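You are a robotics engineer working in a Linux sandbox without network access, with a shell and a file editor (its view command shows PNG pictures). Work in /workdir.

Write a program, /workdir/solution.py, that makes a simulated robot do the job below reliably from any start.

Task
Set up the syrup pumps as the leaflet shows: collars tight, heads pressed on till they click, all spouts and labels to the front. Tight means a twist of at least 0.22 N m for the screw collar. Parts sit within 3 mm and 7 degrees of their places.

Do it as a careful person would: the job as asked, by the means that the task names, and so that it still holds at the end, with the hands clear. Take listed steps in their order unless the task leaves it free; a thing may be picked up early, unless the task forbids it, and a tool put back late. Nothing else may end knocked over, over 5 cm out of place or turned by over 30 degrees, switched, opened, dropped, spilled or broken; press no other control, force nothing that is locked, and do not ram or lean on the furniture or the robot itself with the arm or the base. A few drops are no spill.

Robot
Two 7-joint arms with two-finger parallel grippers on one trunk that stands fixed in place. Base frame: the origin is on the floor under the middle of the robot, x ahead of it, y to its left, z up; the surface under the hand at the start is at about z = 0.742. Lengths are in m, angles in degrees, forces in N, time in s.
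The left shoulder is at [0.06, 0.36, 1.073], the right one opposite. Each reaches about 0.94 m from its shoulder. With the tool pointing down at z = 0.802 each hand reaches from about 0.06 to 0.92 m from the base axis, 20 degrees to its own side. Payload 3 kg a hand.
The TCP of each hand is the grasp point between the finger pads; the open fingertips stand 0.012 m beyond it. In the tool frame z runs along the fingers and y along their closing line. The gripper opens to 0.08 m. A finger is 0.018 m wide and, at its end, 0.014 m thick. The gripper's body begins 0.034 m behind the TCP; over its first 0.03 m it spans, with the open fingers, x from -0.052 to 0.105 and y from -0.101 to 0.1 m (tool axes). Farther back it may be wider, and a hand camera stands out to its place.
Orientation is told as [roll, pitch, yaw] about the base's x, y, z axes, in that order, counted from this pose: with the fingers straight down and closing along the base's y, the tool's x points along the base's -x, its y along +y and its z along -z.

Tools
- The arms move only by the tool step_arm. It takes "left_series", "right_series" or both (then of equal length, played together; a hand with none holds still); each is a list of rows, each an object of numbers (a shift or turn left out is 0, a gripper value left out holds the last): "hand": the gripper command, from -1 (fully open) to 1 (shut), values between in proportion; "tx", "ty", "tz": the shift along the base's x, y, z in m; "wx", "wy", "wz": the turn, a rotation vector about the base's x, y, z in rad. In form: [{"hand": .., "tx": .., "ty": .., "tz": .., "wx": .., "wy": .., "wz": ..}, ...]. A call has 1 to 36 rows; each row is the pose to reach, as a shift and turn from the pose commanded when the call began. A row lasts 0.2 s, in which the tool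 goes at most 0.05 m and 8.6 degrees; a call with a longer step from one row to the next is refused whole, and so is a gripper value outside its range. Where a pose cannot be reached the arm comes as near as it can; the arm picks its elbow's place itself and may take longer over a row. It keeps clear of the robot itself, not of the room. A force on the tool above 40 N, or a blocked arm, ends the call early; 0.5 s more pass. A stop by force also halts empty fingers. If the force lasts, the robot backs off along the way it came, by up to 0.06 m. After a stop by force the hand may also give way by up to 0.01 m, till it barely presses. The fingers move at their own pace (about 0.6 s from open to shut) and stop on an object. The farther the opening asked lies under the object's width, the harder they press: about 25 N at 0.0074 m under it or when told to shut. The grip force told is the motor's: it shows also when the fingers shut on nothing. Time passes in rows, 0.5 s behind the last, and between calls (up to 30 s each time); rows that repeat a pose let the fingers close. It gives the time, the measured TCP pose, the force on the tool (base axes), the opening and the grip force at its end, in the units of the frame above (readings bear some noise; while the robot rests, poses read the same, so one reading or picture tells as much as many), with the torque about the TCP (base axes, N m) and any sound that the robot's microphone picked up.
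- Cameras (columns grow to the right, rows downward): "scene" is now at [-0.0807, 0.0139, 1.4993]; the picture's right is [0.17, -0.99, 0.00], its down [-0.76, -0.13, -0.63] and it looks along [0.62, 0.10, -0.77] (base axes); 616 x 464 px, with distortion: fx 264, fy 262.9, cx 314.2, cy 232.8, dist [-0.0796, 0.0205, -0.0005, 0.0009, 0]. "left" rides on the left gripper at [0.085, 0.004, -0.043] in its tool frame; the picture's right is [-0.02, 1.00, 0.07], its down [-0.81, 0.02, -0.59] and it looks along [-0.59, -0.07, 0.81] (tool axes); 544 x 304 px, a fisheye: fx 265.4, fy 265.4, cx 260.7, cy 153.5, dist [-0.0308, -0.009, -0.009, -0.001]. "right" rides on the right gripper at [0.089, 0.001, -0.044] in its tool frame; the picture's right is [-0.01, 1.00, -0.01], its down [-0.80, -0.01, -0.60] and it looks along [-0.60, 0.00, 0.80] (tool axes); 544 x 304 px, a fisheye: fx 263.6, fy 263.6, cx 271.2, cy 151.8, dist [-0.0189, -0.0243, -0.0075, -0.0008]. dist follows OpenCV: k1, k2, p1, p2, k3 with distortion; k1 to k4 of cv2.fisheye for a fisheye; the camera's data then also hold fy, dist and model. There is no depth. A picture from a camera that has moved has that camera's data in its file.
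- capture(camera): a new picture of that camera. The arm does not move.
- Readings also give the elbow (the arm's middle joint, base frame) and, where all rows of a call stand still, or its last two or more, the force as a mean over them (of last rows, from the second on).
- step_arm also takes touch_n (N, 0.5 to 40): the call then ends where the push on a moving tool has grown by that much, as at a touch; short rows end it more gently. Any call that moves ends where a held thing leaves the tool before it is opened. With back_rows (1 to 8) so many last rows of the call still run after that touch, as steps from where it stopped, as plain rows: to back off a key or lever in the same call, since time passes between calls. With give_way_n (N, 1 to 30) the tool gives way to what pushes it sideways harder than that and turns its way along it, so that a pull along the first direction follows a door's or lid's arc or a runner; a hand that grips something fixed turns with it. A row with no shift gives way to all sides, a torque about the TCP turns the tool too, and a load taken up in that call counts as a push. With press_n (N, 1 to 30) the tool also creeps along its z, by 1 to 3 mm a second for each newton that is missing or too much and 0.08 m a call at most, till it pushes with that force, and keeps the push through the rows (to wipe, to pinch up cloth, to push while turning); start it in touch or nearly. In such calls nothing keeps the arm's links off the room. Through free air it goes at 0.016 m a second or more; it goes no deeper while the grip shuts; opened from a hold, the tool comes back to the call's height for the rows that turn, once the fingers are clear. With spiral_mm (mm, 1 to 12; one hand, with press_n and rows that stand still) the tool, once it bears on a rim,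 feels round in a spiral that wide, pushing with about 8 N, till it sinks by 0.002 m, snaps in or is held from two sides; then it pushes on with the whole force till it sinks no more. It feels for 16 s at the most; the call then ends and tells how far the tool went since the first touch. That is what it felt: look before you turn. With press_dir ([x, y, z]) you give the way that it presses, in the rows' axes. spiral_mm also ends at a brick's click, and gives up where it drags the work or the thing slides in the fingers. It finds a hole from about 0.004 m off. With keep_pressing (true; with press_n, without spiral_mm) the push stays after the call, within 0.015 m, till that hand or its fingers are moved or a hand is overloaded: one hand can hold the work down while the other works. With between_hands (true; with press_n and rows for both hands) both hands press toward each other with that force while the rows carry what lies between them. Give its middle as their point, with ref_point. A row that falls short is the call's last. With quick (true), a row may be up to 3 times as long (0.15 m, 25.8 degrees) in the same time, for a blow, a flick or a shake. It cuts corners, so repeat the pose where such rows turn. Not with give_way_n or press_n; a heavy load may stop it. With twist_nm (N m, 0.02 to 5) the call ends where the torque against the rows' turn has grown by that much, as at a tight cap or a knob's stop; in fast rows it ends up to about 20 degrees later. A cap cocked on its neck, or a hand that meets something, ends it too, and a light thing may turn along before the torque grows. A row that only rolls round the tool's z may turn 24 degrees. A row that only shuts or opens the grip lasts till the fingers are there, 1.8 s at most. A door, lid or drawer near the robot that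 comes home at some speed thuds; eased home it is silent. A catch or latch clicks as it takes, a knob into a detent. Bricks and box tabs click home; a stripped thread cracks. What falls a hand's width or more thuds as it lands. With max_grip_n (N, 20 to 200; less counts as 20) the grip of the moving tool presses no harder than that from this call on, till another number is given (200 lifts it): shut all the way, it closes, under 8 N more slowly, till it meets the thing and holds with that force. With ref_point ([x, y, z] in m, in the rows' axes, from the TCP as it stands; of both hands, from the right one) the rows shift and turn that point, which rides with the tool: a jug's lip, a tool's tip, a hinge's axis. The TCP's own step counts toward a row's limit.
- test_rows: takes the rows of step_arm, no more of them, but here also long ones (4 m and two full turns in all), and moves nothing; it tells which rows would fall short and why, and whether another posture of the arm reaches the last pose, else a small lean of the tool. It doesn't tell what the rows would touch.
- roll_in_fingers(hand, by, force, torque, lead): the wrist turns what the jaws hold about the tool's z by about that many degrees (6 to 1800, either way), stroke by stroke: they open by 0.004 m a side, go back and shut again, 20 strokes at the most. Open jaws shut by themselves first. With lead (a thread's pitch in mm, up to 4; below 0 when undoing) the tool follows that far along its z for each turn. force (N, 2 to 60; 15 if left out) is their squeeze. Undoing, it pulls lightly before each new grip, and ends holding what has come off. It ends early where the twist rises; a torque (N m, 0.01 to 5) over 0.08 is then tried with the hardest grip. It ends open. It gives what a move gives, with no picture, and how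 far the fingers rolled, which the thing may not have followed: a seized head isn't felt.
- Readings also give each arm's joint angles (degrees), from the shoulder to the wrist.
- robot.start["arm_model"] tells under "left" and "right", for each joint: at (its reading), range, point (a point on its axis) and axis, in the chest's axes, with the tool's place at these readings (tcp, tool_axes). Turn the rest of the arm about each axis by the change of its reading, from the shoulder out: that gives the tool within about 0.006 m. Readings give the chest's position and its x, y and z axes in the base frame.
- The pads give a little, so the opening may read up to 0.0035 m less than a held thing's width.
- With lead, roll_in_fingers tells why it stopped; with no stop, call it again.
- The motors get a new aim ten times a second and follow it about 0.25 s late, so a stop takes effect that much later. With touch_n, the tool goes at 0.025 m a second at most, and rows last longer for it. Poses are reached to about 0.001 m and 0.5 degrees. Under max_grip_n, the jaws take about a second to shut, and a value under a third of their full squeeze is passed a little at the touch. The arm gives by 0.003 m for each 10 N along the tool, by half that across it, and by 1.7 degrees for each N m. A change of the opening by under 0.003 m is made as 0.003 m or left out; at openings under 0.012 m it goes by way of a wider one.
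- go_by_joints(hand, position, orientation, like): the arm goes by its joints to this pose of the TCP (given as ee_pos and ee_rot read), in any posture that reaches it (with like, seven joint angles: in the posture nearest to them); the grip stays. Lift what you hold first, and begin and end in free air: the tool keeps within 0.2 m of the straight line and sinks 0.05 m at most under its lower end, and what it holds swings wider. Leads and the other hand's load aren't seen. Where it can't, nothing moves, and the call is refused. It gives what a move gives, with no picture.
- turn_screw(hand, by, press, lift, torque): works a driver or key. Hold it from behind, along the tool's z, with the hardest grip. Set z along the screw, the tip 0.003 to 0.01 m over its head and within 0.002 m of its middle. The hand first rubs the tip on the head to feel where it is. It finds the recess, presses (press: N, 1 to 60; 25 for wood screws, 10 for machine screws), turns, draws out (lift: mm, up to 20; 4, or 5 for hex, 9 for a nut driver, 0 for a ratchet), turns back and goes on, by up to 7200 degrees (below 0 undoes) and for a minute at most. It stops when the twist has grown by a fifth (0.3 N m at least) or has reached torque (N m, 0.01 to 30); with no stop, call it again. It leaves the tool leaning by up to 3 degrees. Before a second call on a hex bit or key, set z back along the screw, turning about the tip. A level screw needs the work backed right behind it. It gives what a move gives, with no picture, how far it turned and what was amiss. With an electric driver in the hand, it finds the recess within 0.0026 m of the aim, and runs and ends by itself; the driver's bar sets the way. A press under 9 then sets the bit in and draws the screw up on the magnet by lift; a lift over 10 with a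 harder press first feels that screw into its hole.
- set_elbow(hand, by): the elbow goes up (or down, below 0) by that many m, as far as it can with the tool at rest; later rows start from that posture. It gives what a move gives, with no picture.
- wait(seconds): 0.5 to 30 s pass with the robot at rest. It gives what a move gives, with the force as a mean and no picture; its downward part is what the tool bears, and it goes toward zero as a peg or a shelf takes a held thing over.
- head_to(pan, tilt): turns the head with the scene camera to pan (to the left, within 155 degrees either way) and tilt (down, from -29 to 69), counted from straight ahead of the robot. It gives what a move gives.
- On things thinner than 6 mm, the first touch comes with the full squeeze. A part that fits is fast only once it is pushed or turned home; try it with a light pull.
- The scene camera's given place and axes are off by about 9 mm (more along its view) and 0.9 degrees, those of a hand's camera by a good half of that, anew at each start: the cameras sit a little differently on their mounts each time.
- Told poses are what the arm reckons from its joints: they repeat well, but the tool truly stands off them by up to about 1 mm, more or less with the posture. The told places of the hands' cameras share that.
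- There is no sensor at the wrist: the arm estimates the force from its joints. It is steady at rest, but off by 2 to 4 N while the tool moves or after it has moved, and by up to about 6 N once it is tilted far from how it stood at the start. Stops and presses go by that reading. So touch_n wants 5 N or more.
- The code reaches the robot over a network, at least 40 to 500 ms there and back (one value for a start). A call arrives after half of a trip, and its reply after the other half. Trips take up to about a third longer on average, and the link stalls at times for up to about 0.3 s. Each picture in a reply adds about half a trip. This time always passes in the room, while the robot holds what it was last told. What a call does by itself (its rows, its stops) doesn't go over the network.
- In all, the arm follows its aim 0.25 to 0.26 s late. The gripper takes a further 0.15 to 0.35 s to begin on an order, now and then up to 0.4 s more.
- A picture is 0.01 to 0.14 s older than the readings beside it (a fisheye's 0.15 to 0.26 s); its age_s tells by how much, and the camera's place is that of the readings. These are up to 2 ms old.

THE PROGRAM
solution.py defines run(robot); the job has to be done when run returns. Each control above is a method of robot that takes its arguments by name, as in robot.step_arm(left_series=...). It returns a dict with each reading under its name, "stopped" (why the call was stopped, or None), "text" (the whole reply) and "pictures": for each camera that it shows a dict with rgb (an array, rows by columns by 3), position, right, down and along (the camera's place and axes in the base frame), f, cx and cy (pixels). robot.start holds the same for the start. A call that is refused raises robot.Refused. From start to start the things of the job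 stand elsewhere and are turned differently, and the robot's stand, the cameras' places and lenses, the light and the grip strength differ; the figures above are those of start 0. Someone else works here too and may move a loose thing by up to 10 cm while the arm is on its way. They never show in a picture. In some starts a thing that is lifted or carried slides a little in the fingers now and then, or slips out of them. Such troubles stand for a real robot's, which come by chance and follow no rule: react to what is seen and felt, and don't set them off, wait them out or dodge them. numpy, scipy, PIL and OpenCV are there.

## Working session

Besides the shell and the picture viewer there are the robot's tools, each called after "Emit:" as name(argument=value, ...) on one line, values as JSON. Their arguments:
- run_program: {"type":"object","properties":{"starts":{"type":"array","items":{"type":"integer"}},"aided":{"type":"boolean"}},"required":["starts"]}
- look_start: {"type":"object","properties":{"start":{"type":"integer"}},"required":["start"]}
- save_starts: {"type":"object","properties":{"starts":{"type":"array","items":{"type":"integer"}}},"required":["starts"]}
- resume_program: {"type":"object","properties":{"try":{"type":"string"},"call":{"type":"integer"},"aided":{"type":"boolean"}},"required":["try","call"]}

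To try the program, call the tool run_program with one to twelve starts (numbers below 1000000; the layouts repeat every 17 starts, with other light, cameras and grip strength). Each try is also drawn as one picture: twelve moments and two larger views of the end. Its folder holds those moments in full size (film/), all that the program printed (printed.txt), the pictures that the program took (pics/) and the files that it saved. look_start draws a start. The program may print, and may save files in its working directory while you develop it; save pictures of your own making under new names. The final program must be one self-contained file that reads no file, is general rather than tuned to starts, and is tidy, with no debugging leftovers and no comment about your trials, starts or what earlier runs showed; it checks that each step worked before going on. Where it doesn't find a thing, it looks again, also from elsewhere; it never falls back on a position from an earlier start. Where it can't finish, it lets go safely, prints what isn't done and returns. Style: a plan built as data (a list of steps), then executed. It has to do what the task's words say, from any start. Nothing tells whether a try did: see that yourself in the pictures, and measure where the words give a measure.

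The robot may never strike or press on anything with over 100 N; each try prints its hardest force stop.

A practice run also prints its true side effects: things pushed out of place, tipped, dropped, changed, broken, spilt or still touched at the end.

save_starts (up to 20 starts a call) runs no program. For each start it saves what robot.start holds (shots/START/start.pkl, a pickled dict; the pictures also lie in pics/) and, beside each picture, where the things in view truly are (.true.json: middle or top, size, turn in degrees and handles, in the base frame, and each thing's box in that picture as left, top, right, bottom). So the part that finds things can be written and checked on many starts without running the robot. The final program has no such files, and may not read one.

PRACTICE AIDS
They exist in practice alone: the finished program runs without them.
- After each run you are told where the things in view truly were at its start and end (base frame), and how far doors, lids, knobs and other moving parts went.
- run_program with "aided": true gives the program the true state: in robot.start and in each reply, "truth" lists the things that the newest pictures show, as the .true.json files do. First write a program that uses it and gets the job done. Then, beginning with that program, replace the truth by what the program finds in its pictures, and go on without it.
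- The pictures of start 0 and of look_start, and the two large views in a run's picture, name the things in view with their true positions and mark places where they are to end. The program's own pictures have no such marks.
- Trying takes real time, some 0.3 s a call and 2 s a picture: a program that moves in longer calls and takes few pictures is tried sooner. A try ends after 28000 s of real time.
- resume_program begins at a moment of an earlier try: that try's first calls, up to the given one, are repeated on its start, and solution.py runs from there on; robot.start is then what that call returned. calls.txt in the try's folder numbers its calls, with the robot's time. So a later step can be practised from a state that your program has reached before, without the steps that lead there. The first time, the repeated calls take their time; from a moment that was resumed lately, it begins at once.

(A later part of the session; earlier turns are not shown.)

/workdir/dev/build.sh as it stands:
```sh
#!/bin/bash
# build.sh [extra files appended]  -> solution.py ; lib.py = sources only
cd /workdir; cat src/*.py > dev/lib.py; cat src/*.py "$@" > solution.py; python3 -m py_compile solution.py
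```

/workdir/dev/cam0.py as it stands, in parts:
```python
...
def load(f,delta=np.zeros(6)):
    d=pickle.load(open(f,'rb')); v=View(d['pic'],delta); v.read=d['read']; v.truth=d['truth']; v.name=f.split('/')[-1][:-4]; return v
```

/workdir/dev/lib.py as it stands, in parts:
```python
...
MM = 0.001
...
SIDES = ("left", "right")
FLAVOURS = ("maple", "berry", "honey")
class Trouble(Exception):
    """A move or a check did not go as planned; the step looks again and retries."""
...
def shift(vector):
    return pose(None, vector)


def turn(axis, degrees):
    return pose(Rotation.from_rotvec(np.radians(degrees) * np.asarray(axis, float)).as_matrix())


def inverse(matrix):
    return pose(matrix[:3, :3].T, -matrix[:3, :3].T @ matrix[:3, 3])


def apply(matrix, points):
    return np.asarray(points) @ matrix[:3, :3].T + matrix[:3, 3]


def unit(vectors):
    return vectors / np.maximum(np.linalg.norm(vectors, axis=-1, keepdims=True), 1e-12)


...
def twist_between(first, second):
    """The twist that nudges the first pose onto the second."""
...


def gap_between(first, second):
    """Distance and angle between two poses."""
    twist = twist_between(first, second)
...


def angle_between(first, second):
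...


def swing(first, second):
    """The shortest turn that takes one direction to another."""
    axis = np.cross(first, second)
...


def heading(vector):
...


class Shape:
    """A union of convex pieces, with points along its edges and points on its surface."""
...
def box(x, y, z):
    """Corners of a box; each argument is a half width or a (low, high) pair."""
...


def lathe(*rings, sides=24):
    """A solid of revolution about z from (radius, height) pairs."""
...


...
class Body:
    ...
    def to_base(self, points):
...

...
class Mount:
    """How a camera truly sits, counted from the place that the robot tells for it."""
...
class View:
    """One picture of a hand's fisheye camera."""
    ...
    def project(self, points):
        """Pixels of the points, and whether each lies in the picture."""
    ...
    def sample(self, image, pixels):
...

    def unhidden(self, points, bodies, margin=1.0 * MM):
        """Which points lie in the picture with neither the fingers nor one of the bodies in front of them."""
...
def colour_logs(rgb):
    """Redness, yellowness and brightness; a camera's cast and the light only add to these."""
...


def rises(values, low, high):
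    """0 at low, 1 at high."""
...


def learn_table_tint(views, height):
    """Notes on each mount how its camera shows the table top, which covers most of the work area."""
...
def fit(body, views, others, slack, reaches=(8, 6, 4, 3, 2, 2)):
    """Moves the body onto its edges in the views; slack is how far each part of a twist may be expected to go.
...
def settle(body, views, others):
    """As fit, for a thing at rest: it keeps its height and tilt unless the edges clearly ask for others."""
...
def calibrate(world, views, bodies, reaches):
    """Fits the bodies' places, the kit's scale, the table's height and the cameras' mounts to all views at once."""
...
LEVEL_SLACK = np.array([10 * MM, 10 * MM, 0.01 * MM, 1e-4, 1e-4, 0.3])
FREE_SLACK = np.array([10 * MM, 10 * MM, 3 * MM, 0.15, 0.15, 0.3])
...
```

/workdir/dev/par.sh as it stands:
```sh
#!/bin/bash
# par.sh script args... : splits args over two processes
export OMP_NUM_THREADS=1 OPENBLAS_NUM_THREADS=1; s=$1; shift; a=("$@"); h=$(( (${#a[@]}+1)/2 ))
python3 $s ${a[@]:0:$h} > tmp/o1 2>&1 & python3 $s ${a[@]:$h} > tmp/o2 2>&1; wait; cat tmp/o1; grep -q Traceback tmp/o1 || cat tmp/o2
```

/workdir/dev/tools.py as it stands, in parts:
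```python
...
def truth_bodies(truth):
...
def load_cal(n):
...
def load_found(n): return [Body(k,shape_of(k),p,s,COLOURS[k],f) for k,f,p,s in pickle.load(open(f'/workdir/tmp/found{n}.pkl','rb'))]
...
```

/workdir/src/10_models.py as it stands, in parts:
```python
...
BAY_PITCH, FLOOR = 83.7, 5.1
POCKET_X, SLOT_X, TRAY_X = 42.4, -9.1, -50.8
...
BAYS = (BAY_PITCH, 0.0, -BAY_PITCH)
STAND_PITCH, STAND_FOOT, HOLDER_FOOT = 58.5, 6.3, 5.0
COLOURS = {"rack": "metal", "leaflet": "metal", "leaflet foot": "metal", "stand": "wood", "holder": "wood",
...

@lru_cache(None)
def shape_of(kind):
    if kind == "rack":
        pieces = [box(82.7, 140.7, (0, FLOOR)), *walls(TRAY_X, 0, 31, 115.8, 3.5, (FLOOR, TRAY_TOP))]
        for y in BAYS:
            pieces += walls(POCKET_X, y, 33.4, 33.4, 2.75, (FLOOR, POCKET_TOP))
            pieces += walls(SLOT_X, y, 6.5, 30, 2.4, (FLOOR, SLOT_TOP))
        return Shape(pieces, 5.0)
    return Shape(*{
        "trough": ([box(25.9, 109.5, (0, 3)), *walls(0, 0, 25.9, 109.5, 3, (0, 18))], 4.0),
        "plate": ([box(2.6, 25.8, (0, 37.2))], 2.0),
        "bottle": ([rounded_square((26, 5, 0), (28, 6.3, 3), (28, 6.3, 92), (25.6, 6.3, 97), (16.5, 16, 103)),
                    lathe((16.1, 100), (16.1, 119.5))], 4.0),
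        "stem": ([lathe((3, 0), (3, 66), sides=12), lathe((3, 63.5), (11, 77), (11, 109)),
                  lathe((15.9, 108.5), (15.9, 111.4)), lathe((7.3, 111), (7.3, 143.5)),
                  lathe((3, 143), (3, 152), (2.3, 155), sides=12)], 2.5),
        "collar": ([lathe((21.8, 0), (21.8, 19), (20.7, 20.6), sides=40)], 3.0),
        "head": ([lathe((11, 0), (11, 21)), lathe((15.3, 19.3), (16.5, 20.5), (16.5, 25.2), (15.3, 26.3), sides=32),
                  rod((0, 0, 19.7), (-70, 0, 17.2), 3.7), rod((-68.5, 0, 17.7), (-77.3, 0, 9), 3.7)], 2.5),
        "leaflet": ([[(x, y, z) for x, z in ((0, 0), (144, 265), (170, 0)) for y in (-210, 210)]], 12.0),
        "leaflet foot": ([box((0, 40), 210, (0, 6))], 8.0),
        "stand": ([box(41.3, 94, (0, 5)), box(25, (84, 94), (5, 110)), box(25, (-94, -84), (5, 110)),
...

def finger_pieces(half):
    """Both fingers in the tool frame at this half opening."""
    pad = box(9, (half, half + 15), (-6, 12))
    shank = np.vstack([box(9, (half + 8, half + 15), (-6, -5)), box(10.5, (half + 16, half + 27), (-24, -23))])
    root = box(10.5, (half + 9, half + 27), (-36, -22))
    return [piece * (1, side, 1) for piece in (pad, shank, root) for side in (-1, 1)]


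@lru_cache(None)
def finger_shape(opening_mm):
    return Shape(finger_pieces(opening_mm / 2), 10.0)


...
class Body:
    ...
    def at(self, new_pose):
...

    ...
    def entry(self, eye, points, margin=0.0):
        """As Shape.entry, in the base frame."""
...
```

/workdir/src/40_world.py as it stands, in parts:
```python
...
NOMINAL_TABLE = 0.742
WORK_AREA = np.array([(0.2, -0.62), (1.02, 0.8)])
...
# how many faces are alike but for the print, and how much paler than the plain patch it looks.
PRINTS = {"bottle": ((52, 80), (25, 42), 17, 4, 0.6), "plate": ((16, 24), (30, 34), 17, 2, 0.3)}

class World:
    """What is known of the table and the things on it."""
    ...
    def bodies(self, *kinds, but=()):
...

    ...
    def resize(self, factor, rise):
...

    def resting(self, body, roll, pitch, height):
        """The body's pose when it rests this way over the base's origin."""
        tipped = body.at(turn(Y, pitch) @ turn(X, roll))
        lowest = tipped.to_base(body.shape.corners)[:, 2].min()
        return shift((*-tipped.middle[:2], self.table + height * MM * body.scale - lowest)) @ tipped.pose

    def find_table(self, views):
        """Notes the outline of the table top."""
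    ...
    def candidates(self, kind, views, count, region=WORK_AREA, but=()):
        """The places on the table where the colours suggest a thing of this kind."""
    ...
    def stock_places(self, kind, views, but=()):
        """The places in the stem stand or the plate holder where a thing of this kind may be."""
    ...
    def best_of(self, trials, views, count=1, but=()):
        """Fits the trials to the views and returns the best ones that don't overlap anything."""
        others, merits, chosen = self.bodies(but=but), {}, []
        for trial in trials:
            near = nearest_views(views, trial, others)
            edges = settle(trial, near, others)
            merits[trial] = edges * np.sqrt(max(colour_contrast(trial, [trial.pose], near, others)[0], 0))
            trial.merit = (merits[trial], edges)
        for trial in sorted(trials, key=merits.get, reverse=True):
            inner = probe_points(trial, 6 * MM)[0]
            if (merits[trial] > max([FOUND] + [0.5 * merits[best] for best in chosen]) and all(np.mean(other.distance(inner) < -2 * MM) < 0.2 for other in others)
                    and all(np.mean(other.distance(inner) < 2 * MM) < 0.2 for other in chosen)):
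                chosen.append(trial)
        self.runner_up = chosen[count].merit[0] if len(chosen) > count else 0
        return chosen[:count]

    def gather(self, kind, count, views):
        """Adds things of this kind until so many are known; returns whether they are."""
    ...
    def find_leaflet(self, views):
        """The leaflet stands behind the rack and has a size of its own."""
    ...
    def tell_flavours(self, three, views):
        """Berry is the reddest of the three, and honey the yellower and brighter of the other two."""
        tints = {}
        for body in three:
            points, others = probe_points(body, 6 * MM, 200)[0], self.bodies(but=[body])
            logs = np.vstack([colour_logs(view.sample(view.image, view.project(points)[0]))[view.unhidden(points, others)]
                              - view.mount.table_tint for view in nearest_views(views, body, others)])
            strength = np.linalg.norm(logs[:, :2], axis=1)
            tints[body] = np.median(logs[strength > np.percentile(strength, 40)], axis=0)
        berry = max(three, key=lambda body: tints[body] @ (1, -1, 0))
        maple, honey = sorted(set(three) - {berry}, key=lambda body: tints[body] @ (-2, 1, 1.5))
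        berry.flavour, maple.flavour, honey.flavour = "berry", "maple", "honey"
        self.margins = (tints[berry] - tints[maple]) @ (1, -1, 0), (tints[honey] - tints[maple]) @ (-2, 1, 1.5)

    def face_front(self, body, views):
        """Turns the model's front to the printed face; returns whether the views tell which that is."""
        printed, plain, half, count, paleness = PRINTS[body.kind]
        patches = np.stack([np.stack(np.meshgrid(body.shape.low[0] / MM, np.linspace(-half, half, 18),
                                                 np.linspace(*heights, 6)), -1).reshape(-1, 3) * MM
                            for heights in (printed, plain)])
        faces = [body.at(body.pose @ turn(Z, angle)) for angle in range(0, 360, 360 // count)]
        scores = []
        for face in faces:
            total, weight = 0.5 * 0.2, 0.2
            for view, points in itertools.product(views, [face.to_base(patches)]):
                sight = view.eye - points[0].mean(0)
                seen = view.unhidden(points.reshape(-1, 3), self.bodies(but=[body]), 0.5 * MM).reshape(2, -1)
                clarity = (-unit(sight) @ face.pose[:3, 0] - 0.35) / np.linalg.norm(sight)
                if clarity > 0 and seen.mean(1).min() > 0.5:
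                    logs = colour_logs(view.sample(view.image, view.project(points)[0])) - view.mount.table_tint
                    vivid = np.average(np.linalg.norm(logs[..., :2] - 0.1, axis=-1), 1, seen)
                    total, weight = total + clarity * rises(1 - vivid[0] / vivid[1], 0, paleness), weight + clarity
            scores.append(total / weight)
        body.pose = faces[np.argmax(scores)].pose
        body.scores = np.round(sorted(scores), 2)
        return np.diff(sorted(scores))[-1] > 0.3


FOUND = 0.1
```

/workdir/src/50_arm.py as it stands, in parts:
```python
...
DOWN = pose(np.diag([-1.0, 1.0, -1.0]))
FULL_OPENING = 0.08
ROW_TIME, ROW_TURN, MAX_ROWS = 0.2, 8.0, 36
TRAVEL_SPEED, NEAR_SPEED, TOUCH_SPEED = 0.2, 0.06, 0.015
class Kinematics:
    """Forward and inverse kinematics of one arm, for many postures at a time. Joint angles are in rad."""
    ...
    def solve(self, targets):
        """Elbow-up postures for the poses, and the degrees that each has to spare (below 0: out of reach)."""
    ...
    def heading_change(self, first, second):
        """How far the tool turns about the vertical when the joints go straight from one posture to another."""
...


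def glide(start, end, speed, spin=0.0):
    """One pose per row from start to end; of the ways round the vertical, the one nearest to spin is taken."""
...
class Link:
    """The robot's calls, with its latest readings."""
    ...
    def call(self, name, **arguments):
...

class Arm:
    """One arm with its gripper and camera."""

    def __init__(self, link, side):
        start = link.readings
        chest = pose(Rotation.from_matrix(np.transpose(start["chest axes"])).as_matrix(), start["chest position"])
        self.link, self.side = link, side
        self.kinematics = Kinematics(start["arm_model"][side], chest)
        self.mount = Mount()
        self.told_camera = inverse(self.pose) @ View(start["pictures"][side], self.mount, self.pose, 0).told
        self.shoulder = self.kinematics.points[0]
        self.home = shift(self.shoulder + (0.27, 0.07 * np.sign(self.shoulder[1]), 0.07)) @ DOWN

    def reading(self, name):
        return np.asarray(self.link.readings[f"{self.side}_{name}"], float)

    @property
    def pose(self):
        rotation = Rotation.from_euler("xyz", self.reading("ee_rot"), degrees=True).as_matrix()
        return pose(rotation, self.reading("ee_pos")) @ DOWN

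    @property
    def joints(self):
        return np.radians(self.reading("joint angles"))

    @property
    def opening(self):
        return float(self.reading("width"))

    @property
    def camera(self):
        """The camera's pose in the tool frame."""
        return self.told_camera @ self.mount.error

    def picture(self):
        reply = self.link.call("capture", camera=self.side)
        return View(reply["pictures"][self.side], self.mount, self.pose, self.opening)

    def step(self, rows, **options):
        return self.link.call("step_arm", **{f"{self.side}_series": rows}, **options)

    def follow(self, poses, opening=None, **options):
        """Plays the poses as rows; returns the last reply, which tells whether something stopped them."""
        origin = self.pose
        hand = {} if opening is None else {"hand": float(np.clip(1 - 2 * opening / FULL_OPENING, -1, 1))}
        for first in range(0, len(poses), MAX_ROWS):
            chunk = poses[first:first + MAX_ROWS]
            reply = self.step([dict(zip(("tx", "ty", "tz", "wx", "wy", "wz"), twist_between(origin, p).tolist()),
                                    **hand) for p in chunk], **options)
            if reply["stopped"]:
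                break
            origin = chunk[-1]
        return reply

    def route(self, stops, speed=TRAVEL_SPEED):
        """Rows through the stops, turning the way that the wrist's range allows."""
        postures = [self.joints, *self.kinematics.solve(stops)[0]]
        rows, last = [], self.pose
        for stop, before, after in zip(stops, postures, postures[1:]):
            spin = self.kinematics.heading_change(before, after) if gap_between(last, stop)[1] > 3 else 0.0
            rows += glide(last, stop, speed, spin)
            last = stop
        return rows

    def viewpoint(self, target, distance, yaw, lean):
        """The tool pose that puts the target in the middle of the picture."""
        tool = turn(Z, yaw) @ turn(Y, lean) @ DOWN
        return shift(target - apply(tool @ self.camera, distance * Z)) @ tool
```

View /workdir/tmp/a.png

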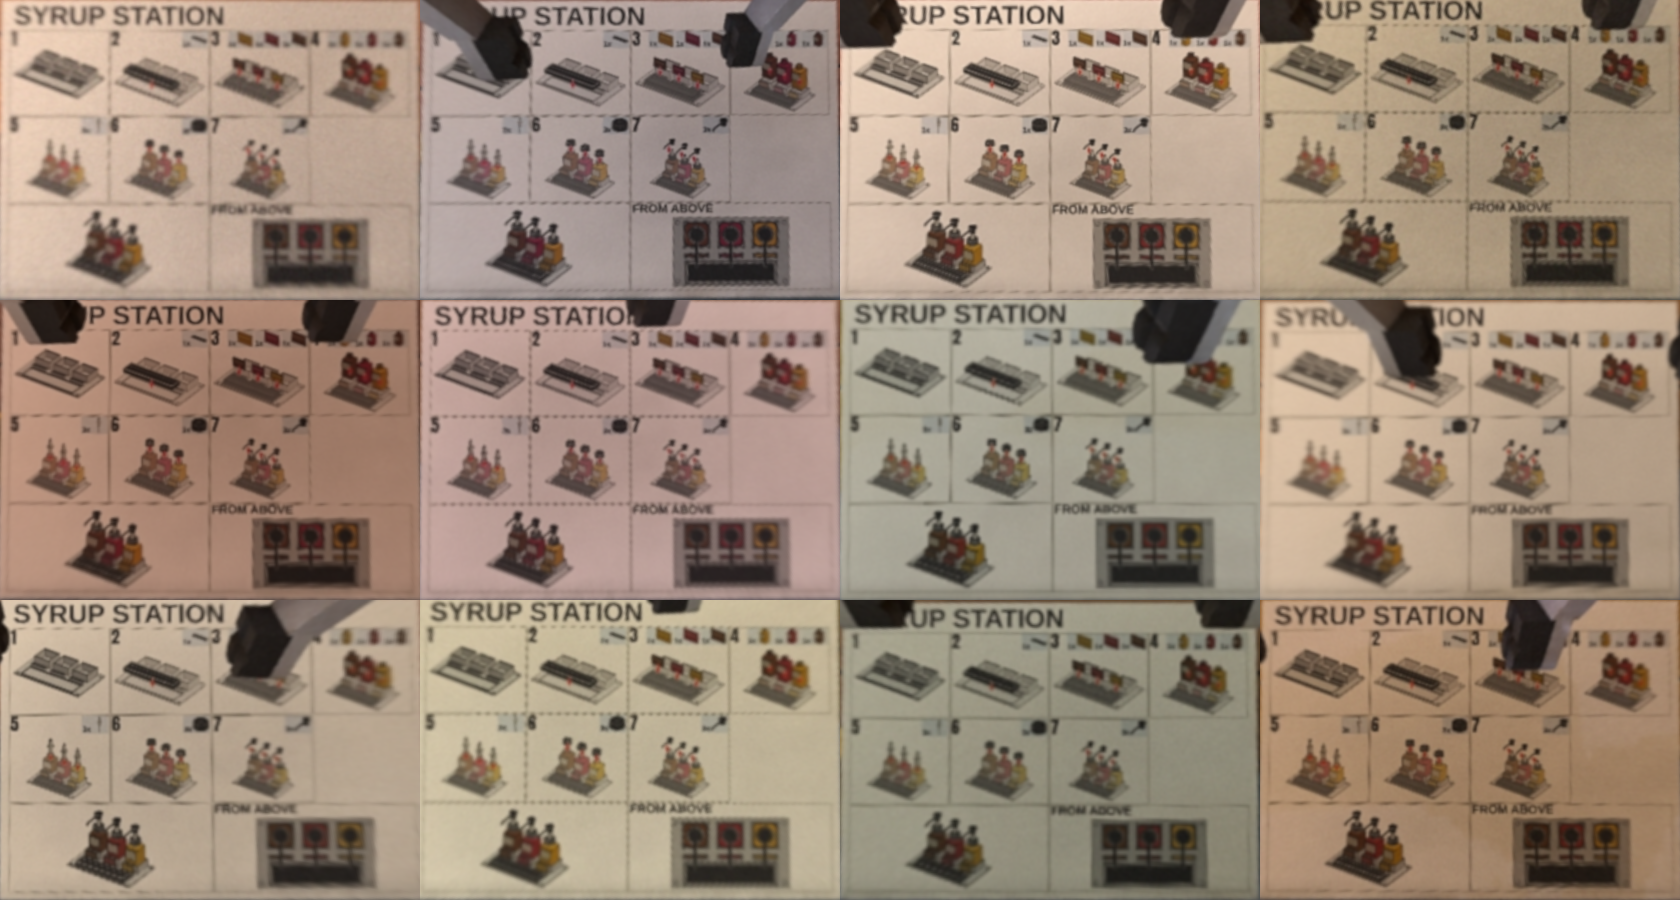

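```bash
cd /workdir && python3 - <<'E'
import re
p='src/40_world.py'; s=open(p).read()
s=s.replace('''        """Berry is the reddest of the three, and honey the yellower and brighter of the other two."""
        tints = {}
''','''        tints = []
''').replace('''            tints[body] = np.median(logs[strength > np.percentile(strength, 40)], axis=0)
        berry = max(three, key=lambda body: tints[body] @ (1, -1, 0))
        maple, honey = sorted(set(three) - {berry}, key=lambda body: tints[body] @ (-2, 1, 1.5))
        berry.flavour, maple.flavour, honey.flavour = "berry", "maple", "honey"
        self.margins = (tints[berry] - tints[maple]) @ (1, -1, 0), (tints[honey] - tints[maple]) @ (-2, 1, 1.5)
''','''            tints.append(np.median(logs[strength >= np.percentile(strength, 40)], axis=0))
        for body, flavour in zip(three, flavours_of(tints)):
            body.flavour = flavour
''')
s=s.replace('''

FOUND = 0.1
''','''

FOUND = 0.1


def flavours_of(tints):
    """Berry is the reddest of three tints, and honey the yellower and brighter of the other two."""
    berry = np.argmax(np.dot(tints, (1, -1, 0)))
    maple, honey = (i for i in np.argsort(np.dot(tints, (-2, 1, 1.5))) if i != berry)
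    names = {berry: "berry", maple: "maple", honey: "honey"}
    return [names[i] for i in range(3)]


def leaflet_panel(leaflet, rows=60, columns=120):
    """A grid of points over the leaflet's last panel, which shows the station from above."""
    across, up = np.meshgrid(np.linspace(-8, -198, columns), np.linspace(0.32, 0.01, rows))
    return leaflet.to_base(np.stack([144 * up, across, 265 * up], -1) * MM)


def read_leaflet(leaflet, view):
    """The flavours from left to right, or None if the drawing does not show clearly."""
    logs = colour_logs(view.sample(view.image, view.project(leaflet_panel(leaflet))[0]))
    logs -= np.median(logs[logs[..., 2] > np.percentile(logs[..., 2], 70)], axis=0)
    ink = ndimage.binary_opening(logs[..., 2] < -0.2, np.ones((5, 5)))
    rows, columns = np.flatnonzero(ink.mean(1) > 0.3), np.flatnonzero(ink.mean(0) > 0.4)
    if not (35 < len(rows) < 56 and 62 < len(columns) < 88):
        return None
    bottles = logs[rows[len(rows) // 12:len(rows) * 5 // 12]][:, columns[5:-5]]
    tints = []
    for bottle in np.array_split(bottles, 3, axis=1):
        strength = np.linalg.norm(bottle[..., :2], axis=-1) * np.exp(bottle[..., 2])
        tints.append(bottle[strength >= np.percentile(strength, 80)].mean(0))
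    read_leaflet.debug = (len(rows), len(columns), np.dot(tints, (1, -1, 0)).round(2), np.dot(tints, (-2, 1, 1.5)).round(2), np.linalg.norm(np.array(tints)[:, :2], axis=1).round(2))
    return flavours_of(tints) if np.linalg.norm(np.array(tints)[:, :2], axis=1).min() > 0.12 else None
''')
open(p,'w').write(s)
E
dev/build.sh; cat > tmp/lf.py <<'E'
import sys; sys.path.insert(0,'dev')
from tools import *
for n in [34,35,36,23,24,25,26,27,28,29,30,31]:
    W,V,T=load_cal(n); F=load_found(n); L=[b for b in F if b.kind=='leaflet'][0]
    print(n,read_leaflet(L,V[4]),read_leaflet.debug)
E
python3 tmp/lf.py; cat dev/exp2.py dev/exp3.py dev/exp4.py; cat runs/013_start0/printed.txt | cut -c1-260 | head -20
```

```text
34 ['maple', 'berry', 'honey'] (49, 73, array([ 0.11,  0.48, -0.17]), array([-1.69, -2.06, -0.91]), array([0.18, 0.42, 0.4 ], dtype=float32))
35 ['maple', 'berry', 'honey'] (44, 73, array([ 0.24,  0.85, -0.2 ]), array([-1.9 , -2.54, -0.71]), array([0.29, 0.67, 0.53], dtype=float32))
36 ['maple', 'berry', 'honey'] (45, 73, array([ 0.09,  0.58, -0.38]), array([-1.74, -2.23, -0.5 ]), array([0.3 , 0.56, 0.6 ], dtype=float32))
23 ['maple', 'berry', 'honey'] (45, 74, array([ 0.13,  0.61, -0.25]), array([-1.73, -2.21, -0.67]), array([0.26, 0.54, 0.49], dtype=float32))
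24 ['maple', 'berry', 'honey'] (45, 73, array([ 0.18,  0.69, -0.23]), array([-1.83, -2.38, -0.75]), array([0.28, 0.57, 0.5 ], dtype=float32))
25 ['maple', 'berry', 'honey'] (45, 73, array([ 0.13,  0.5 , -0.16]), array([-1.78, -2.11, -0.83]), array([0.2 , 0.42, 0.36], dtype=float32))
26 ['maple', 'berry', 'honey'] (46, 74, array([ 0.03,  0.39, -0.32]), array([-1.67, -2.01, -0.69]), array([0.23, 0.43, 0.48], dtype=float32))
27 ['maple', 'berry', 'honey'] (45, 73, array([ 0.12,  0.57, -0.29]), array([-1.76, -2.23, -0.71]), array([0.27, 0.53, 0.53], dtype=float32))
28 ['maple', 'berry', 'honey'] (51, 73, array([ 0.06,  0.35, -0.21]), array([-1.69, -1.96, -0.88]), array([0.18, 0.34, 0.36], dtype=float32))
29 ['maple', 'berry', 'honey'] (46, 74, array([ 0.1 ,  0.56, -0.31]), array([-1.74, -2.23, -0.69]), array([0.26, 0.52, 0.54], dtype=float32))
30 ['maple', 'berry', 'honey'] (44, 72, array([ 0.08,  0.44, -0.25]), array([-1.71, -2.07, -0.72]), array([0.22, 0.42, 0.46], dtype=float32))
31 ['maple', 'berry', 'honey'] (45, 74, array([ 0.06,  0.5 , -0.38]), array([-1.78, -2.19, -0.61]), array([0.31, 0.53, 0.59], dtype=float32))
def run(robot):
    e=Ex(robot); L,R=e.L,e.R; p=np.array([.649,.0268])
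    e.go(R,(*p,.865),0,.01,say='palm',touch_n=5)
    e.go(R,(*p,.8895),0,.03)
    for k in range(3):
        r=e.link.call('roll_in_fingers',hand='right',by=400,force=15,torque=.3,lead=3); e.say(R,'roll',r); print({k:v for k,v in r.items() if k in('fingers rolled','strokes','t')})
        e.snap(R,'rolled'); print(e.T('collar',p),e.T('stem',p)['foot_top_z'],e.T('bottle',p))
        if r['stopped']: break
def run(robot):
    e=Ex(robot); L,R=e.L,e.R; p=np.array([.649,.0263])
    e.grip(R,0,'grip'); P=R.pose
    for tq in (.35,.6):
        r=R.follow([shift(P[:3,3])@turn(Z,-a)@pose(R.pose[:3,:3]) for a in np.arange(1,31)*1.0],twist_nm=tq); e.say(R,'twist',r); e.snap(R,'tw'); print(e.T('collar',p)['yaw'],e.T('bottle',p)['yaw'],e.T('bottle',p)['centre'])
        e.grip(R,.06); e.grip(R,0,'regrip')
    e.grip(R,.06); e.go(R,shift((0,0,.1))@R.pose); e.snap(R,'tight'); print(e.T('collar',p)['yaw'],e.T('bottle',p)['yaw']); e.go(R,R.home)
    c=np.array([.673,.308]); e.go(L,(*c,1.0),0,opening=.06); e.go(L,(*c,.86),0); e.snap(L,'head'); t=e.T('head',c); my=t['yaw']+90
    c=np.array(t['centre'])+turn(Z,my)[:3,0]*.0317; top=t['foot_top_z'][1]
    e.go(L,(*c[:2],top+.03),my,.1); e.snap(L,'head_pre'); e.go(L,(*c[:2],top-.001),my,.04); e.grip(L,0,'head'); e.go(L,(*c[:2],.98),my,.1); e.snap(L,'head_held')
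    e.go(L,(*p,.98),-9.2); e.go(L,(*p,.95),-9.2,.05); e.snap(L,'head_over'); t=e.T('head',p); s=e.T('stem',p); print(t,s,L.pose[:3,3])
    c=np.array(t['centre'])+turn(Z,t['yaw']+90)[:3,0]*.0317; q=p+s['centre'][:2]-c[:2]; print(q)
    e.go(L,(*q,.946),-9.2,.03); e.go(L,(*q,.91),-9.2,.01,say='touch',touch_n=5); e.snap(L,'head_touch'); print(e.T('head',p),e.T('stem',p)['foot_top_z'])
    r=L.follow([L.pose]*10,press_n=28); e.say(L,'press',r); print([k for k in r]); e.snap(L,'head_pressed'); print(e.T('head',p),e.T('stem',p)['foot_top_z'])
def run(robot):
    e=Ex(robot); L,R=e.L,e.R; p=np.array([.649,.0263])
    for tq in (.3,.4,.5,.7,1.2):
        r=e.link.call('roll_in_fingers',hand='right',by=90,force=15,torque=tq,lead=.01); e.snap(R,'t'); c,b=e.T('collar',p)['yaw'],e.T('bottle',p)['yaw']
        e.say(R,f'{tq} {c} {b} {c-b}',r)
0.3 -158.0 -98.0 -60.0 [0.6487 0.0266 0.8829] [  0.1   0.  -30.6] w 0.0646 F [-1.  -1.4  0.3] [ 0.23 -0.09  0.03] fingers rolled: 8.0 | strokes: 2 | stopped: the twist at the wrist rose to the torque asked for
0.4 -161.0 -98.0 -63.0 [0.6489 0.0258 0.883 ] [  0.1   0.  -56. ] w 0.0643 F [-1.3 -1.5  0.7] [ 0.17 -0.21 -0.01] fingers rolled: 22.0 | strokes: 2 | stopped: the twist at the wrist rose to the torque asked for
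0.5 -164.0 -99.0 -65.0 [0.6493 0.0257 0.8832] [-0.1 -0.1 -8. ] w 0.063 F [-2.  -0.9  0.1] [ 0.03 -0.22 -0.04] fingers rolled: 3.0 | strokes: 2 | stopped: the twist at the wrist rose to the torque asked for
0.7 -166.0 -100.0 -66.0 [0.6502 0.0254 0.8841] [ -0.2  -0.2 -13. ] w 0.0614 F [-2.1 -1.4  1.4] [ 0.05 -0.26 -0.1 ] fingers rolled: 42.0 | strokes: 2 | stopped: the twist at the wrist rose to the torque asked for
1.2 -166.0 -99.0 -67.0 [0.6474 0.0244 0.8848] [ -0.2  -0.7 -42.2] w 0.0623 F [-0.9 -0.8  0.5] [ 0.05 -0.2  -0.02] fingers rolled: 90.0 | strokes: 2
```

```bash
cd /workdir && df -h . | tail -1; du -sh runs; ls runs/011_start0 runs/011_start0/pics | head -40; python3 - <<'E'
import pickle,cv2,numpy as np,glob
d=pickle.load(open(sorted(glob.glob('runs/011_start0/*.pkl'))[0],'rb'))
print({k:(v if k!='rgb' else v.shape) for k,v in d['pic'].items()}); print([k for k in d['read']]); print(d['truth'][:2])
for f in sorted(glob.glob('runs/011_start0/pics/*.png')):
    im=cv2.imread(f)[...,::-1]
    if im.shape==d['pic']['rgb'].shape and (im==d['pic']['rgb']).all(): print('same',f)
s=pickle.load(open('shots/0/start.pkl','rb')); print(s['arm_model']['left']['range'])
E
cut -c1-230 runs/011_start0/printed.txt | head -14; tail -5 runs/011_start0/calls.txt | cut -c1-200
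```

```text
/dev/vda        252G  1.9G   80G   3% /
435M	runs
runs/011_start0:
01_tw.pkl
02_tw.pkl
03_tight.pkl
04_head.pkl
05_head_pre.pkl
06_head_held.pkl
07_head_over.pkl
08_head_touch.pkl
09_head_pressed.pkl
calls.txt
film
film.png
pics
printed.txt
solution.py

runs/011_start0/pics:
076_right.json
076_right.png
079_right.json
079_right.png
084_right.json
084_right.png
089_right.json
089_right.png
094_left.json
094_left.png
096_left.json
096_left.png
101_left.json
101_left.png
104_left.json
104_left.png
108_left.json
108_left.png
110_left.json
110_left.png
{'position': array([ 0.6328, -0.0618,  0.9262]), 'right': array([-0.9852,  0.1706,  0.0157]), 'down': array([0.1456, 0.7854, 0.6015]), 'along': array([ 0.0903,  0.595 , -0.7987]), 'f': 263.6, 'cx': 271.2, 'cy': 151.8, 'fy': 263.6, 'dist': array([-0.0189, -0.0243, -0.0075, -0.0008]), 'model': 'fisheye', 'age_s': 0.225, 'rgb': (304, 544, 3)}
['stopped', 'text', 't', 'left_ee_pos', 'left_ee_rot', 'left_wrist_force', 'left_ft_torque', 'left_width', 'left_finger_force', 'left_joint angles', 'left_elbow', 'right_ee_pos', 'right_ee_rot', 'right_wrist_force', 'right_ft_torque', 'right_width', 'right_finger_force', 'right_joint angles', 'right_elbow', 'chest position', 'chest axes', 'head pan, tilt', 'arm_model', 'taken', 'left_mean force', 'right_mean force', "right joints allow a turn about the tool's z of", 'stopped in row 4 (right hand)']
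[{'name': 'drip trough', 'centre': [0.466, 0.083, 0.751], 'size': [0.22, 0.052, 0.019], 'yaw': -119.0, 'tilt': 0, 'foot_top_z': [0.742, 0.761]}, {'name': 'maple plate', 'centre': [0.507, -0.333, 0.766], 'size': [0.052, 0.005, 0.038], 'yaw': 76.0, 'tilt': 0, 'foot_top_z': [0.747, 0.785]}]
same runs/011_start0/pics/079_right.png
[[-164.0, 164.0], [-99.0, 99.0], [-164.0, 164.0], [6.0, 174.0], [-164.0, 164.0], [-33.0, 179.0], [-209.0, 119.0]]
grip [0.648  0.0269 0.8832] [ 0.2 -0.2 82.9] w 0.0398 F [-1.8  0.9  1.7] [-0.05 -0.22  0.02] 
twist [0.6484 0.0273 0.8833] [ 0.2 -0.3 80.9] w 0.0398 F [-1.2 -0.1  0.2] [ 0.02 -0.33  0.13] stopped in row 4 (right hand): the torque grew by the amount
-165.0 -101.0 [0.649, 0.026, 0.808]
regrip [0.6484 0.0273 0.8833] [ 0.3 -0.3 80.9] w 0.0398 F [-1.6 -0.1  0.2] [-0.02 -0.35  0.08] 
twist [0.6484 0.0273 0.8833] [ 0.3 -0.4 80.6] w 0.0398 F [-0.8 -0.9  0.5] [ 0.17 -0.26 -0.03] stopped in row 3 (right hand): the torque grew by the amount
-166.0 -101.0 [0.649, 0.026, 0.808]
regrip [0.6488 0.0273 0.8834] [ 0.3 -0.4 80.7] w 0.0398 F [-0.8 -0.9  0.5] [ 0.2  -0.27  0.03] 
-166.0 -101.0
head [0.7046 0.3054 0.7797] [ 0.1 -0.1 -4.2] w 0.0322 F [-0.5  0.9 -0.8] [-0.26 -0.17 -0.04] 
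{'name': 'pump head', 'centre': [0.617, 0.032, 0.938], 'size': [0.033, 0.097, 0.026], 'yaw': -99.0, 'tilt': 0, 'foot_top_z': [0.924, 0.951]} {'name': 'pump stem', 'centre': [0.649, 0.026, 0.836], 'size': [0.032, 0.032, 0.155], 'ya
[0.6497 0.0253]
touch [0.6499 0.0254 0.9343] [-0.2  0.2 -9.1] w 0.0322 F [ 0.3  0.7 -0.9] [-0.06  0.03 -0.09] stopped in row 9 (left hand): the force on the tool changed 
{'name': 'pump head', 'centre': [0.618, 0.031, 0.922], 'size': [0.033, 0.097, 0.026], 'yaw': -99.0, 'tilt': 1, 'foot_top_z': [0.909, 0.936]} [0.759, 0.914]
press [0.6514 0.0248 0.9281] [-0.1 -0.8 -9. ] w 0.0322 F [-5.3  5.  28.1] [-0.02 -0.01 -0.02] heard: snap
82 219.6 s step_arm
83 222.2 s step_arm
84 222.6 s capture
85 225.6 s step_arm
86 226.0 s capture
```

```bash
cd /workdir && python3 - <<'E'
p='src/40_world.py'; s=open(p).read()
import re
s=re.sub(r'    read_leaflet.debug = .*\n','',s)
s=s.replace("        self.runner_up = chosen[count].merit[0] if len(chosen) > count else 0\n","")
s=s.replace('''    def resting(self, body''','''    def cloud(self, but=()):
        """Points all over the known things."""
        return np.vstack([np.empty((0, 3))] + [body.to_base(body.shape.cloud) for body in self.bodies(but=but)])

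    def headroom(self, points, but=()):
        """How far each point lies above the height at which it can pass over everything near it."""
        cell, corner, cloud = 0.01, np.array([-0.5, -1.2]), self.cloud(but)
        heights = np.full((240, 240), self.table + (0.125 if len(self.bodies("stem")) == 3 else 0.175))
        np.maximum.at(heights, tuple(((cloud[:, :2] - corner) / cell).astype(int).T), cloud[:, 2])
        cells = np.moveaxis(((points[..., :2] - corner) / cell).astype(int), -1, 0)
        return points[..., 2] - ndimage.maximum_filter(heights, 7)[tuple(cells)] - 0.02

    def resting(self, body''')
open(p,'w').write(s)

p='src/10_models.py'; s=open(p).read()
s=s.replace('''def finger_pieces(half):
    """Both fingers in the tool frame at this half opening."""
    pad = box(9, (half, half + 15), (-6, 12))
    shank = np.vstack([box(9, (half + 8, half + 15), (-6, -5)), box(10.5, (half + 16, half + 27), (-24, -23))])
    root = box(10.5, (half + 9, half + 27), (-36, -22))
    return [piece * (1, side, 1) for piece in (pad, shank, root) for side in (-1, 1)]


@lru_cache(None)
def finger_shape(opening_mm):
    return Shape(finger_pieces(opening_mm / 2), 10.0)
''','''@lru_cache(None)
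def finger_shape(opening_mm):
    """Both fingers in the tool frame, as the hand's camera sees them."""
    half = opening_mm / 2
    pad = box(9, (half, half + 15), (-6, FINGERTIP))
    shank = np.vstack([box(9, (half + 8, half + 15), (-6, -5)), box(10.5, (half + 16, half + 27), (-24, -23))])
    root = box(10.5, (half + 9, half + 27), (-36, -22))
    return Shape([piece * (1, side, 1) for piece in (pad, shank, root) for side in (-1, 1)], 10.0)


@lru_cache(None)
def gripper_shape(opening_mm):
    """The room that the fingers, palm, camera and wrist take in the tool frame, also on their way in."""
    half = opening_mm / 2
    pad = box(9, (half, half + 15), (-36, FINGERTIP))
    shank = np.vstack([box(9, (half, half + 15), (-6, -5)), box(10.5, (half, half + 28), (-36, -22))])
    palm = np.vstack([box(15, 100, (-PALM - 1, -PALM)), box(31, 102, (-110, -42))])
    return Shape([piece * (1, side, 1) for piece in (pad, shank) for side in (-1, 1)]
                 + [palm, box((-56, 0), 22, (-110, -42)), box((0, 113), 30, (-110, -38)),
                    lathe((92, -135), (92, -103), sides=12), lathe((70, -270), (70, -130), sides=8)], 14.0)
''').replace('''STAND_PITCH, STAND_FOOT''','''FINGERTIP, PALM = 12.0, 34.0
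STAND_PITCH, STAND_FOOT''',1)
open(p,'w').write(s)

p='src/50_arm.py'; s=open(p).read()
s=s[:s.index('class Arm:')]+'''class Arm:
    """One arm with its gripper and camera. load is the part that it holds, and grip the tool's pose in that part."""

    def __init__(self, link, side):
        start = link.readings
        chest = pose(Rotation.from_matrix(np.transpose(start["chest axes"])).as_matrix(), start["chest position"])
        self.link, self.side = link, side
        self.kinematics = Kinematics(start["arm_model"][side], chest)
        self.mount = Mount()
        self.told_camera = inverse(self.pose) @ View(start["pictures"][side], self.mount, self.pose, 0).told
        self.shoulder = self.kinematics.points[0]
        self.outward = np.sign(self.shoulder[1])
        self.home = shift(self.shoulder + (0.27, 0.07 * self.outward, 0.07)) @ DOWN
        self.load = self.grip = None

    def reading(self, name):
        return np.asarray(self.link.readings[f"{self.side}_{name}"], float)

    @property
    def pose(self):
        rotation = Rotation.from_euler("xyz", self.reading("ee_rot"), degrees=True).as_matrix()
        return pose(rotation, self.reading("ee_pos")) @ DOWN

    @property
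    def joints(self):
        return np.radians(self.reading("joint angles"))

    @property
    def opening(self):
        return float(self.reading("width"))

    @property
    def camera(self):
        """The camera's pose in the tool frame."""
        return self.told_camera @ self.mount.error

    def spare(self, tools):
        """The degrees that the joints have to spare at each pose; below 0 out of reach or at the other arm's home."""
        apart = np.linalg.norm(np.asarray(tools)[:, :2, 3] - self.home[:2, 3] * (1, -1), axis=1)
        return np.where(apart > 0.28, self.kinematics.solve(tools)[1], -99.0)

    def viewpoint(self, target, distance, yaw, lean):
        """The tool pose that puts the target in the middle of the picture."""
        tool = turn(Z, yaw) @ turn(Y, lean) @ DOWN
        return shift(target - apply(tool @ self.camera, distance * Z)) @ tool

    def picture(self):
        reply = self.link.call("capture", camera=self.side)
        return View(reply["pictures"][self.side], self.mount, self.pose, self.opening)

    def route(self, target, speed):
        """Rows straight to the target, turning the way that the wrist's range allows."""
        spin = 0.0
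        if gap_between(self.pose, target)[1] > 20:
            spin = self.kinematics.heading_change(self.joints, self.kinematics.solve([target])[0][0])
        return glide(self.pose, target, speed, spin)

    def follow(self, poses, opening=None, **options):
        """Plays the poses as rows; returns the last reply, which tells whether something stopped them."""
        origin = self.pose
        hand = {} if opening is None else {"hand": float(np.clip(1 - 2 * opening / FULL_OPENING, -1, 1))}
        for first in range(0, len(poses), MAX_ROWS):
            chunk = poses[first:first + MAX_ROWS]
            rows = [dict(zip(("tx", "ty", "tz", "wx", "wy", "wz"), twist_between(origin, p).tolist()), **hand)
                    for p in chunk]
            reply = self.link.call("step_arm", **{f"{self.side}_series": rows}, **options)
            origin = chunk[-1]
            if reply["stopped"] or gap_between(self.pose, origin)[0] > 0.01:
                break
        if self.load is not None:
            self.load.pose = self.pose @ inverse(self.grip.tool)
            if "left the tool" in (reply["stopped"] or "") or self.opening < 0.6 * self.grip.width - 3 * MM:
                kind, self.load = self.load.kind, None
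                raise Trouble(f"the {kind} has slipped out of the fingers")
        return reply

    def drive(self, poses, opening=None, **options):
        """Follows the poses to their end."""
        reply = self.follow([*poses, poses[-1]], opening, **options)
        distance, angle = gap_between(self.pose, poses[-1])
        if distance > 3 * MM or angle > 2:
            raise Trouble(f"the {self.side} arm did not arrive: {reply['stopped'] or 'it fell short'}")

    def move(self, target, speed=NEAR_SPEED, **options):
        distance, angle = gap_between(self.pose, target)
        if distance > 0.2 * MM or angle > 0.3:
            self.drive(self.route(target, speed), **options)

    def creep(self, target):
        """Moves among the things, and stops at an unforeseen touch."""
        self.move(target, touch_n=9)

    def feel(self, target):
        """Moves toward the target till the tool or its load touches something; returns whether it did."""
        return bool(self.follow(self.route(target, TOUCH_SPEED), touch_n=5.5)["stopped"])

    def set_opening(self, opening):
        self.follow([self.pose] * 2, opening)

    def mean_torque(self, count=6):
        """The torque on the tool about the vertical, as the mean of several readings."""
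        return np.mean([self.link.call("wait", seconds=0.5)[f"{self.side}_ft_torque"][2] for _ in range(count)])
'''
open(p,'w').write(s)
E
cat > src/55_planning.py <<'E'


# ---------------------------------------------------------------------------------------------- grasp planning

def directions(axis, first, angles):
    return [apply(turn(axis, angle), first) for angle in angles]


# Where each kind can be held: the point between the pads (mm), the closing directions, the width (mm), how far
# the point lies beyond the TCP (mm), a cost, and how far above its seat the part is let go in this grip (mm).
GRIPS = {
    "trough": [((x, 0, 12), [X], 3, 5, 0, 0) for x in (-24.4, 24.4)]
    + [((0, y, 13), [X], 51.8, 7.5, 0.5, 0) for y in (-BAY_PITCH / 2, BAY_PITCH / 2)],
    "plate": [((0, 0, 24), [Y], 51.6, 5, 0, 0), ((0, 0, 33), [X], 5.2, 7.5, 2, 6.5)]
    + [((0, 0, z), [Y], 51.6, depth, 1, 0) for z in (10, 18.6) for depth in (10.7, 13)],
    "bottle": [((0, 0, 119.5), [X, Y], 56, -30, 0, 0), ((0, 0, 112), directions(Z, Y, (0, 45, 90, 135)), 32.2, 5, 2, 0)]
    + [((s * 16 * axis[1], s * 16 * axis[0], 82), [axis], 56, 4, 1, 0) for axis in (X, Y) for s in (-1, 1)],
    "stem": [((0, 0, 132), directions(Z, Y, range(0, 180, 30)), 14.6, 2, 0, 0)],
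    "collar": [((0, 0, z), directions(Z, Y, range(0, 180, 30)), 43.6, 7, 0, 0) for z in (16, 4.6)],
    "head": [((0, 0, 23.3), [Y], 33, 2, 0, 0), ((0, 0, 23.3), directions(Z, Y, (-35, 35)), 33, 2, 1, 0)]
    + [((x, 0, 18), directions(X, Y, (0, 75, 105)), 7.4, 5, 2, 0) for x in (-40, -58)],
}
LEAST_GAP, LEAST_ROOM = 3.5 * MM, 1.2 * MM


@dataclass(eq=False)
class Grip:
    """A way to hold a part. tool is the TCP's pose in the part's frame."""
    tool: np.ndarray
    width: float
    cost: float = 0.0
    drop: float = 0.0


@dataclass
class Leg:
    """One arm takes the part in this grip and brings it to this pose."""
    arm: Arm
    grip: Grip
    place: np.ndarray


def clearance(tool, opening, cloud):
    """How near the gripper comes to the cloud, up to 20 mm."""
    local = apply(inverse(tool), cloud)
    local = local[(local[:, 2] < 0.032) & (np.abs(local[:, :2]).max(1) < 0.135)]
    return gripper_shape(round(opening / MM)).distance(local).min(initial=0.02)


def gripper_cloud(tools, opening=FULL_OPENING):
    """Points all over the gripper, for one pose or for each of many."""
    tools = np.asarray(tools)
    return gripper_shape(round(opening / MM)).cloud @ tools[..., :3, :3].swapaxes(-1, -2) + tools[..., None, :3, 3]


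@lru_cache(None)
def grips_of(kind, scale):
    """Each listed way to hold the part, from every direction in which the gripper gets there."""
    cloud, grips = scale * shape_of(kind).cloud, []
    for point, axes, width, depth, cost, drop in GRIPS[kind]:
        for axis, side, tilt in itertools.product(axes, (0, 180), range(0, 360, 15)):
            tool = (shift(np.array(point) * MM * scale) @ swing(Y, axis) @ turn(Z, side) @ turn(Y, tilt) @ DOWN
                    @ shift(-depth * MM * Z))
            grip = Grip(tool, width * MM * scale, cost, drop * MM)
            if clearance(tool, grip.width + 2 * LEAST_GAP, cloud) > 2 * MM:
                grips.append(grip)
    return grips


class Planner:
    """Chooses the arm and the grip for bringing a part somewhere, with a change of grip on the way if need be."""

    def __init__(self, world, arms):
        self.world, self.arms = world, arms

    def costs(self, part, places, grips, aloft=False):
        """How awkward it is for each arm to hold the part at each place in each grip (inf: impossible)."""
        table, cloud = self.world.table, self.world.cloud(but=[part])
        tools = (np.array(places)[:, None] @ np.array([grip.tool for grip in grips])).reshape(-1, 4, 4)
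        openings = np.tile([grip.width + 2 * LEAST_GAP for grip in grips], len(places))
        lowest = [part.at(place).to_base(part.shape.corners)[:, 2].min() for place in places]
        lifts = np.repeat(np.maximum(table + 0.195 - np.array(lowest), 0.02), len(grips))
        _, firsts, copies = np.unique(np.column_stack([tools.reshape(-1, 16), openings]).round(4) + 0.0, axis=0,
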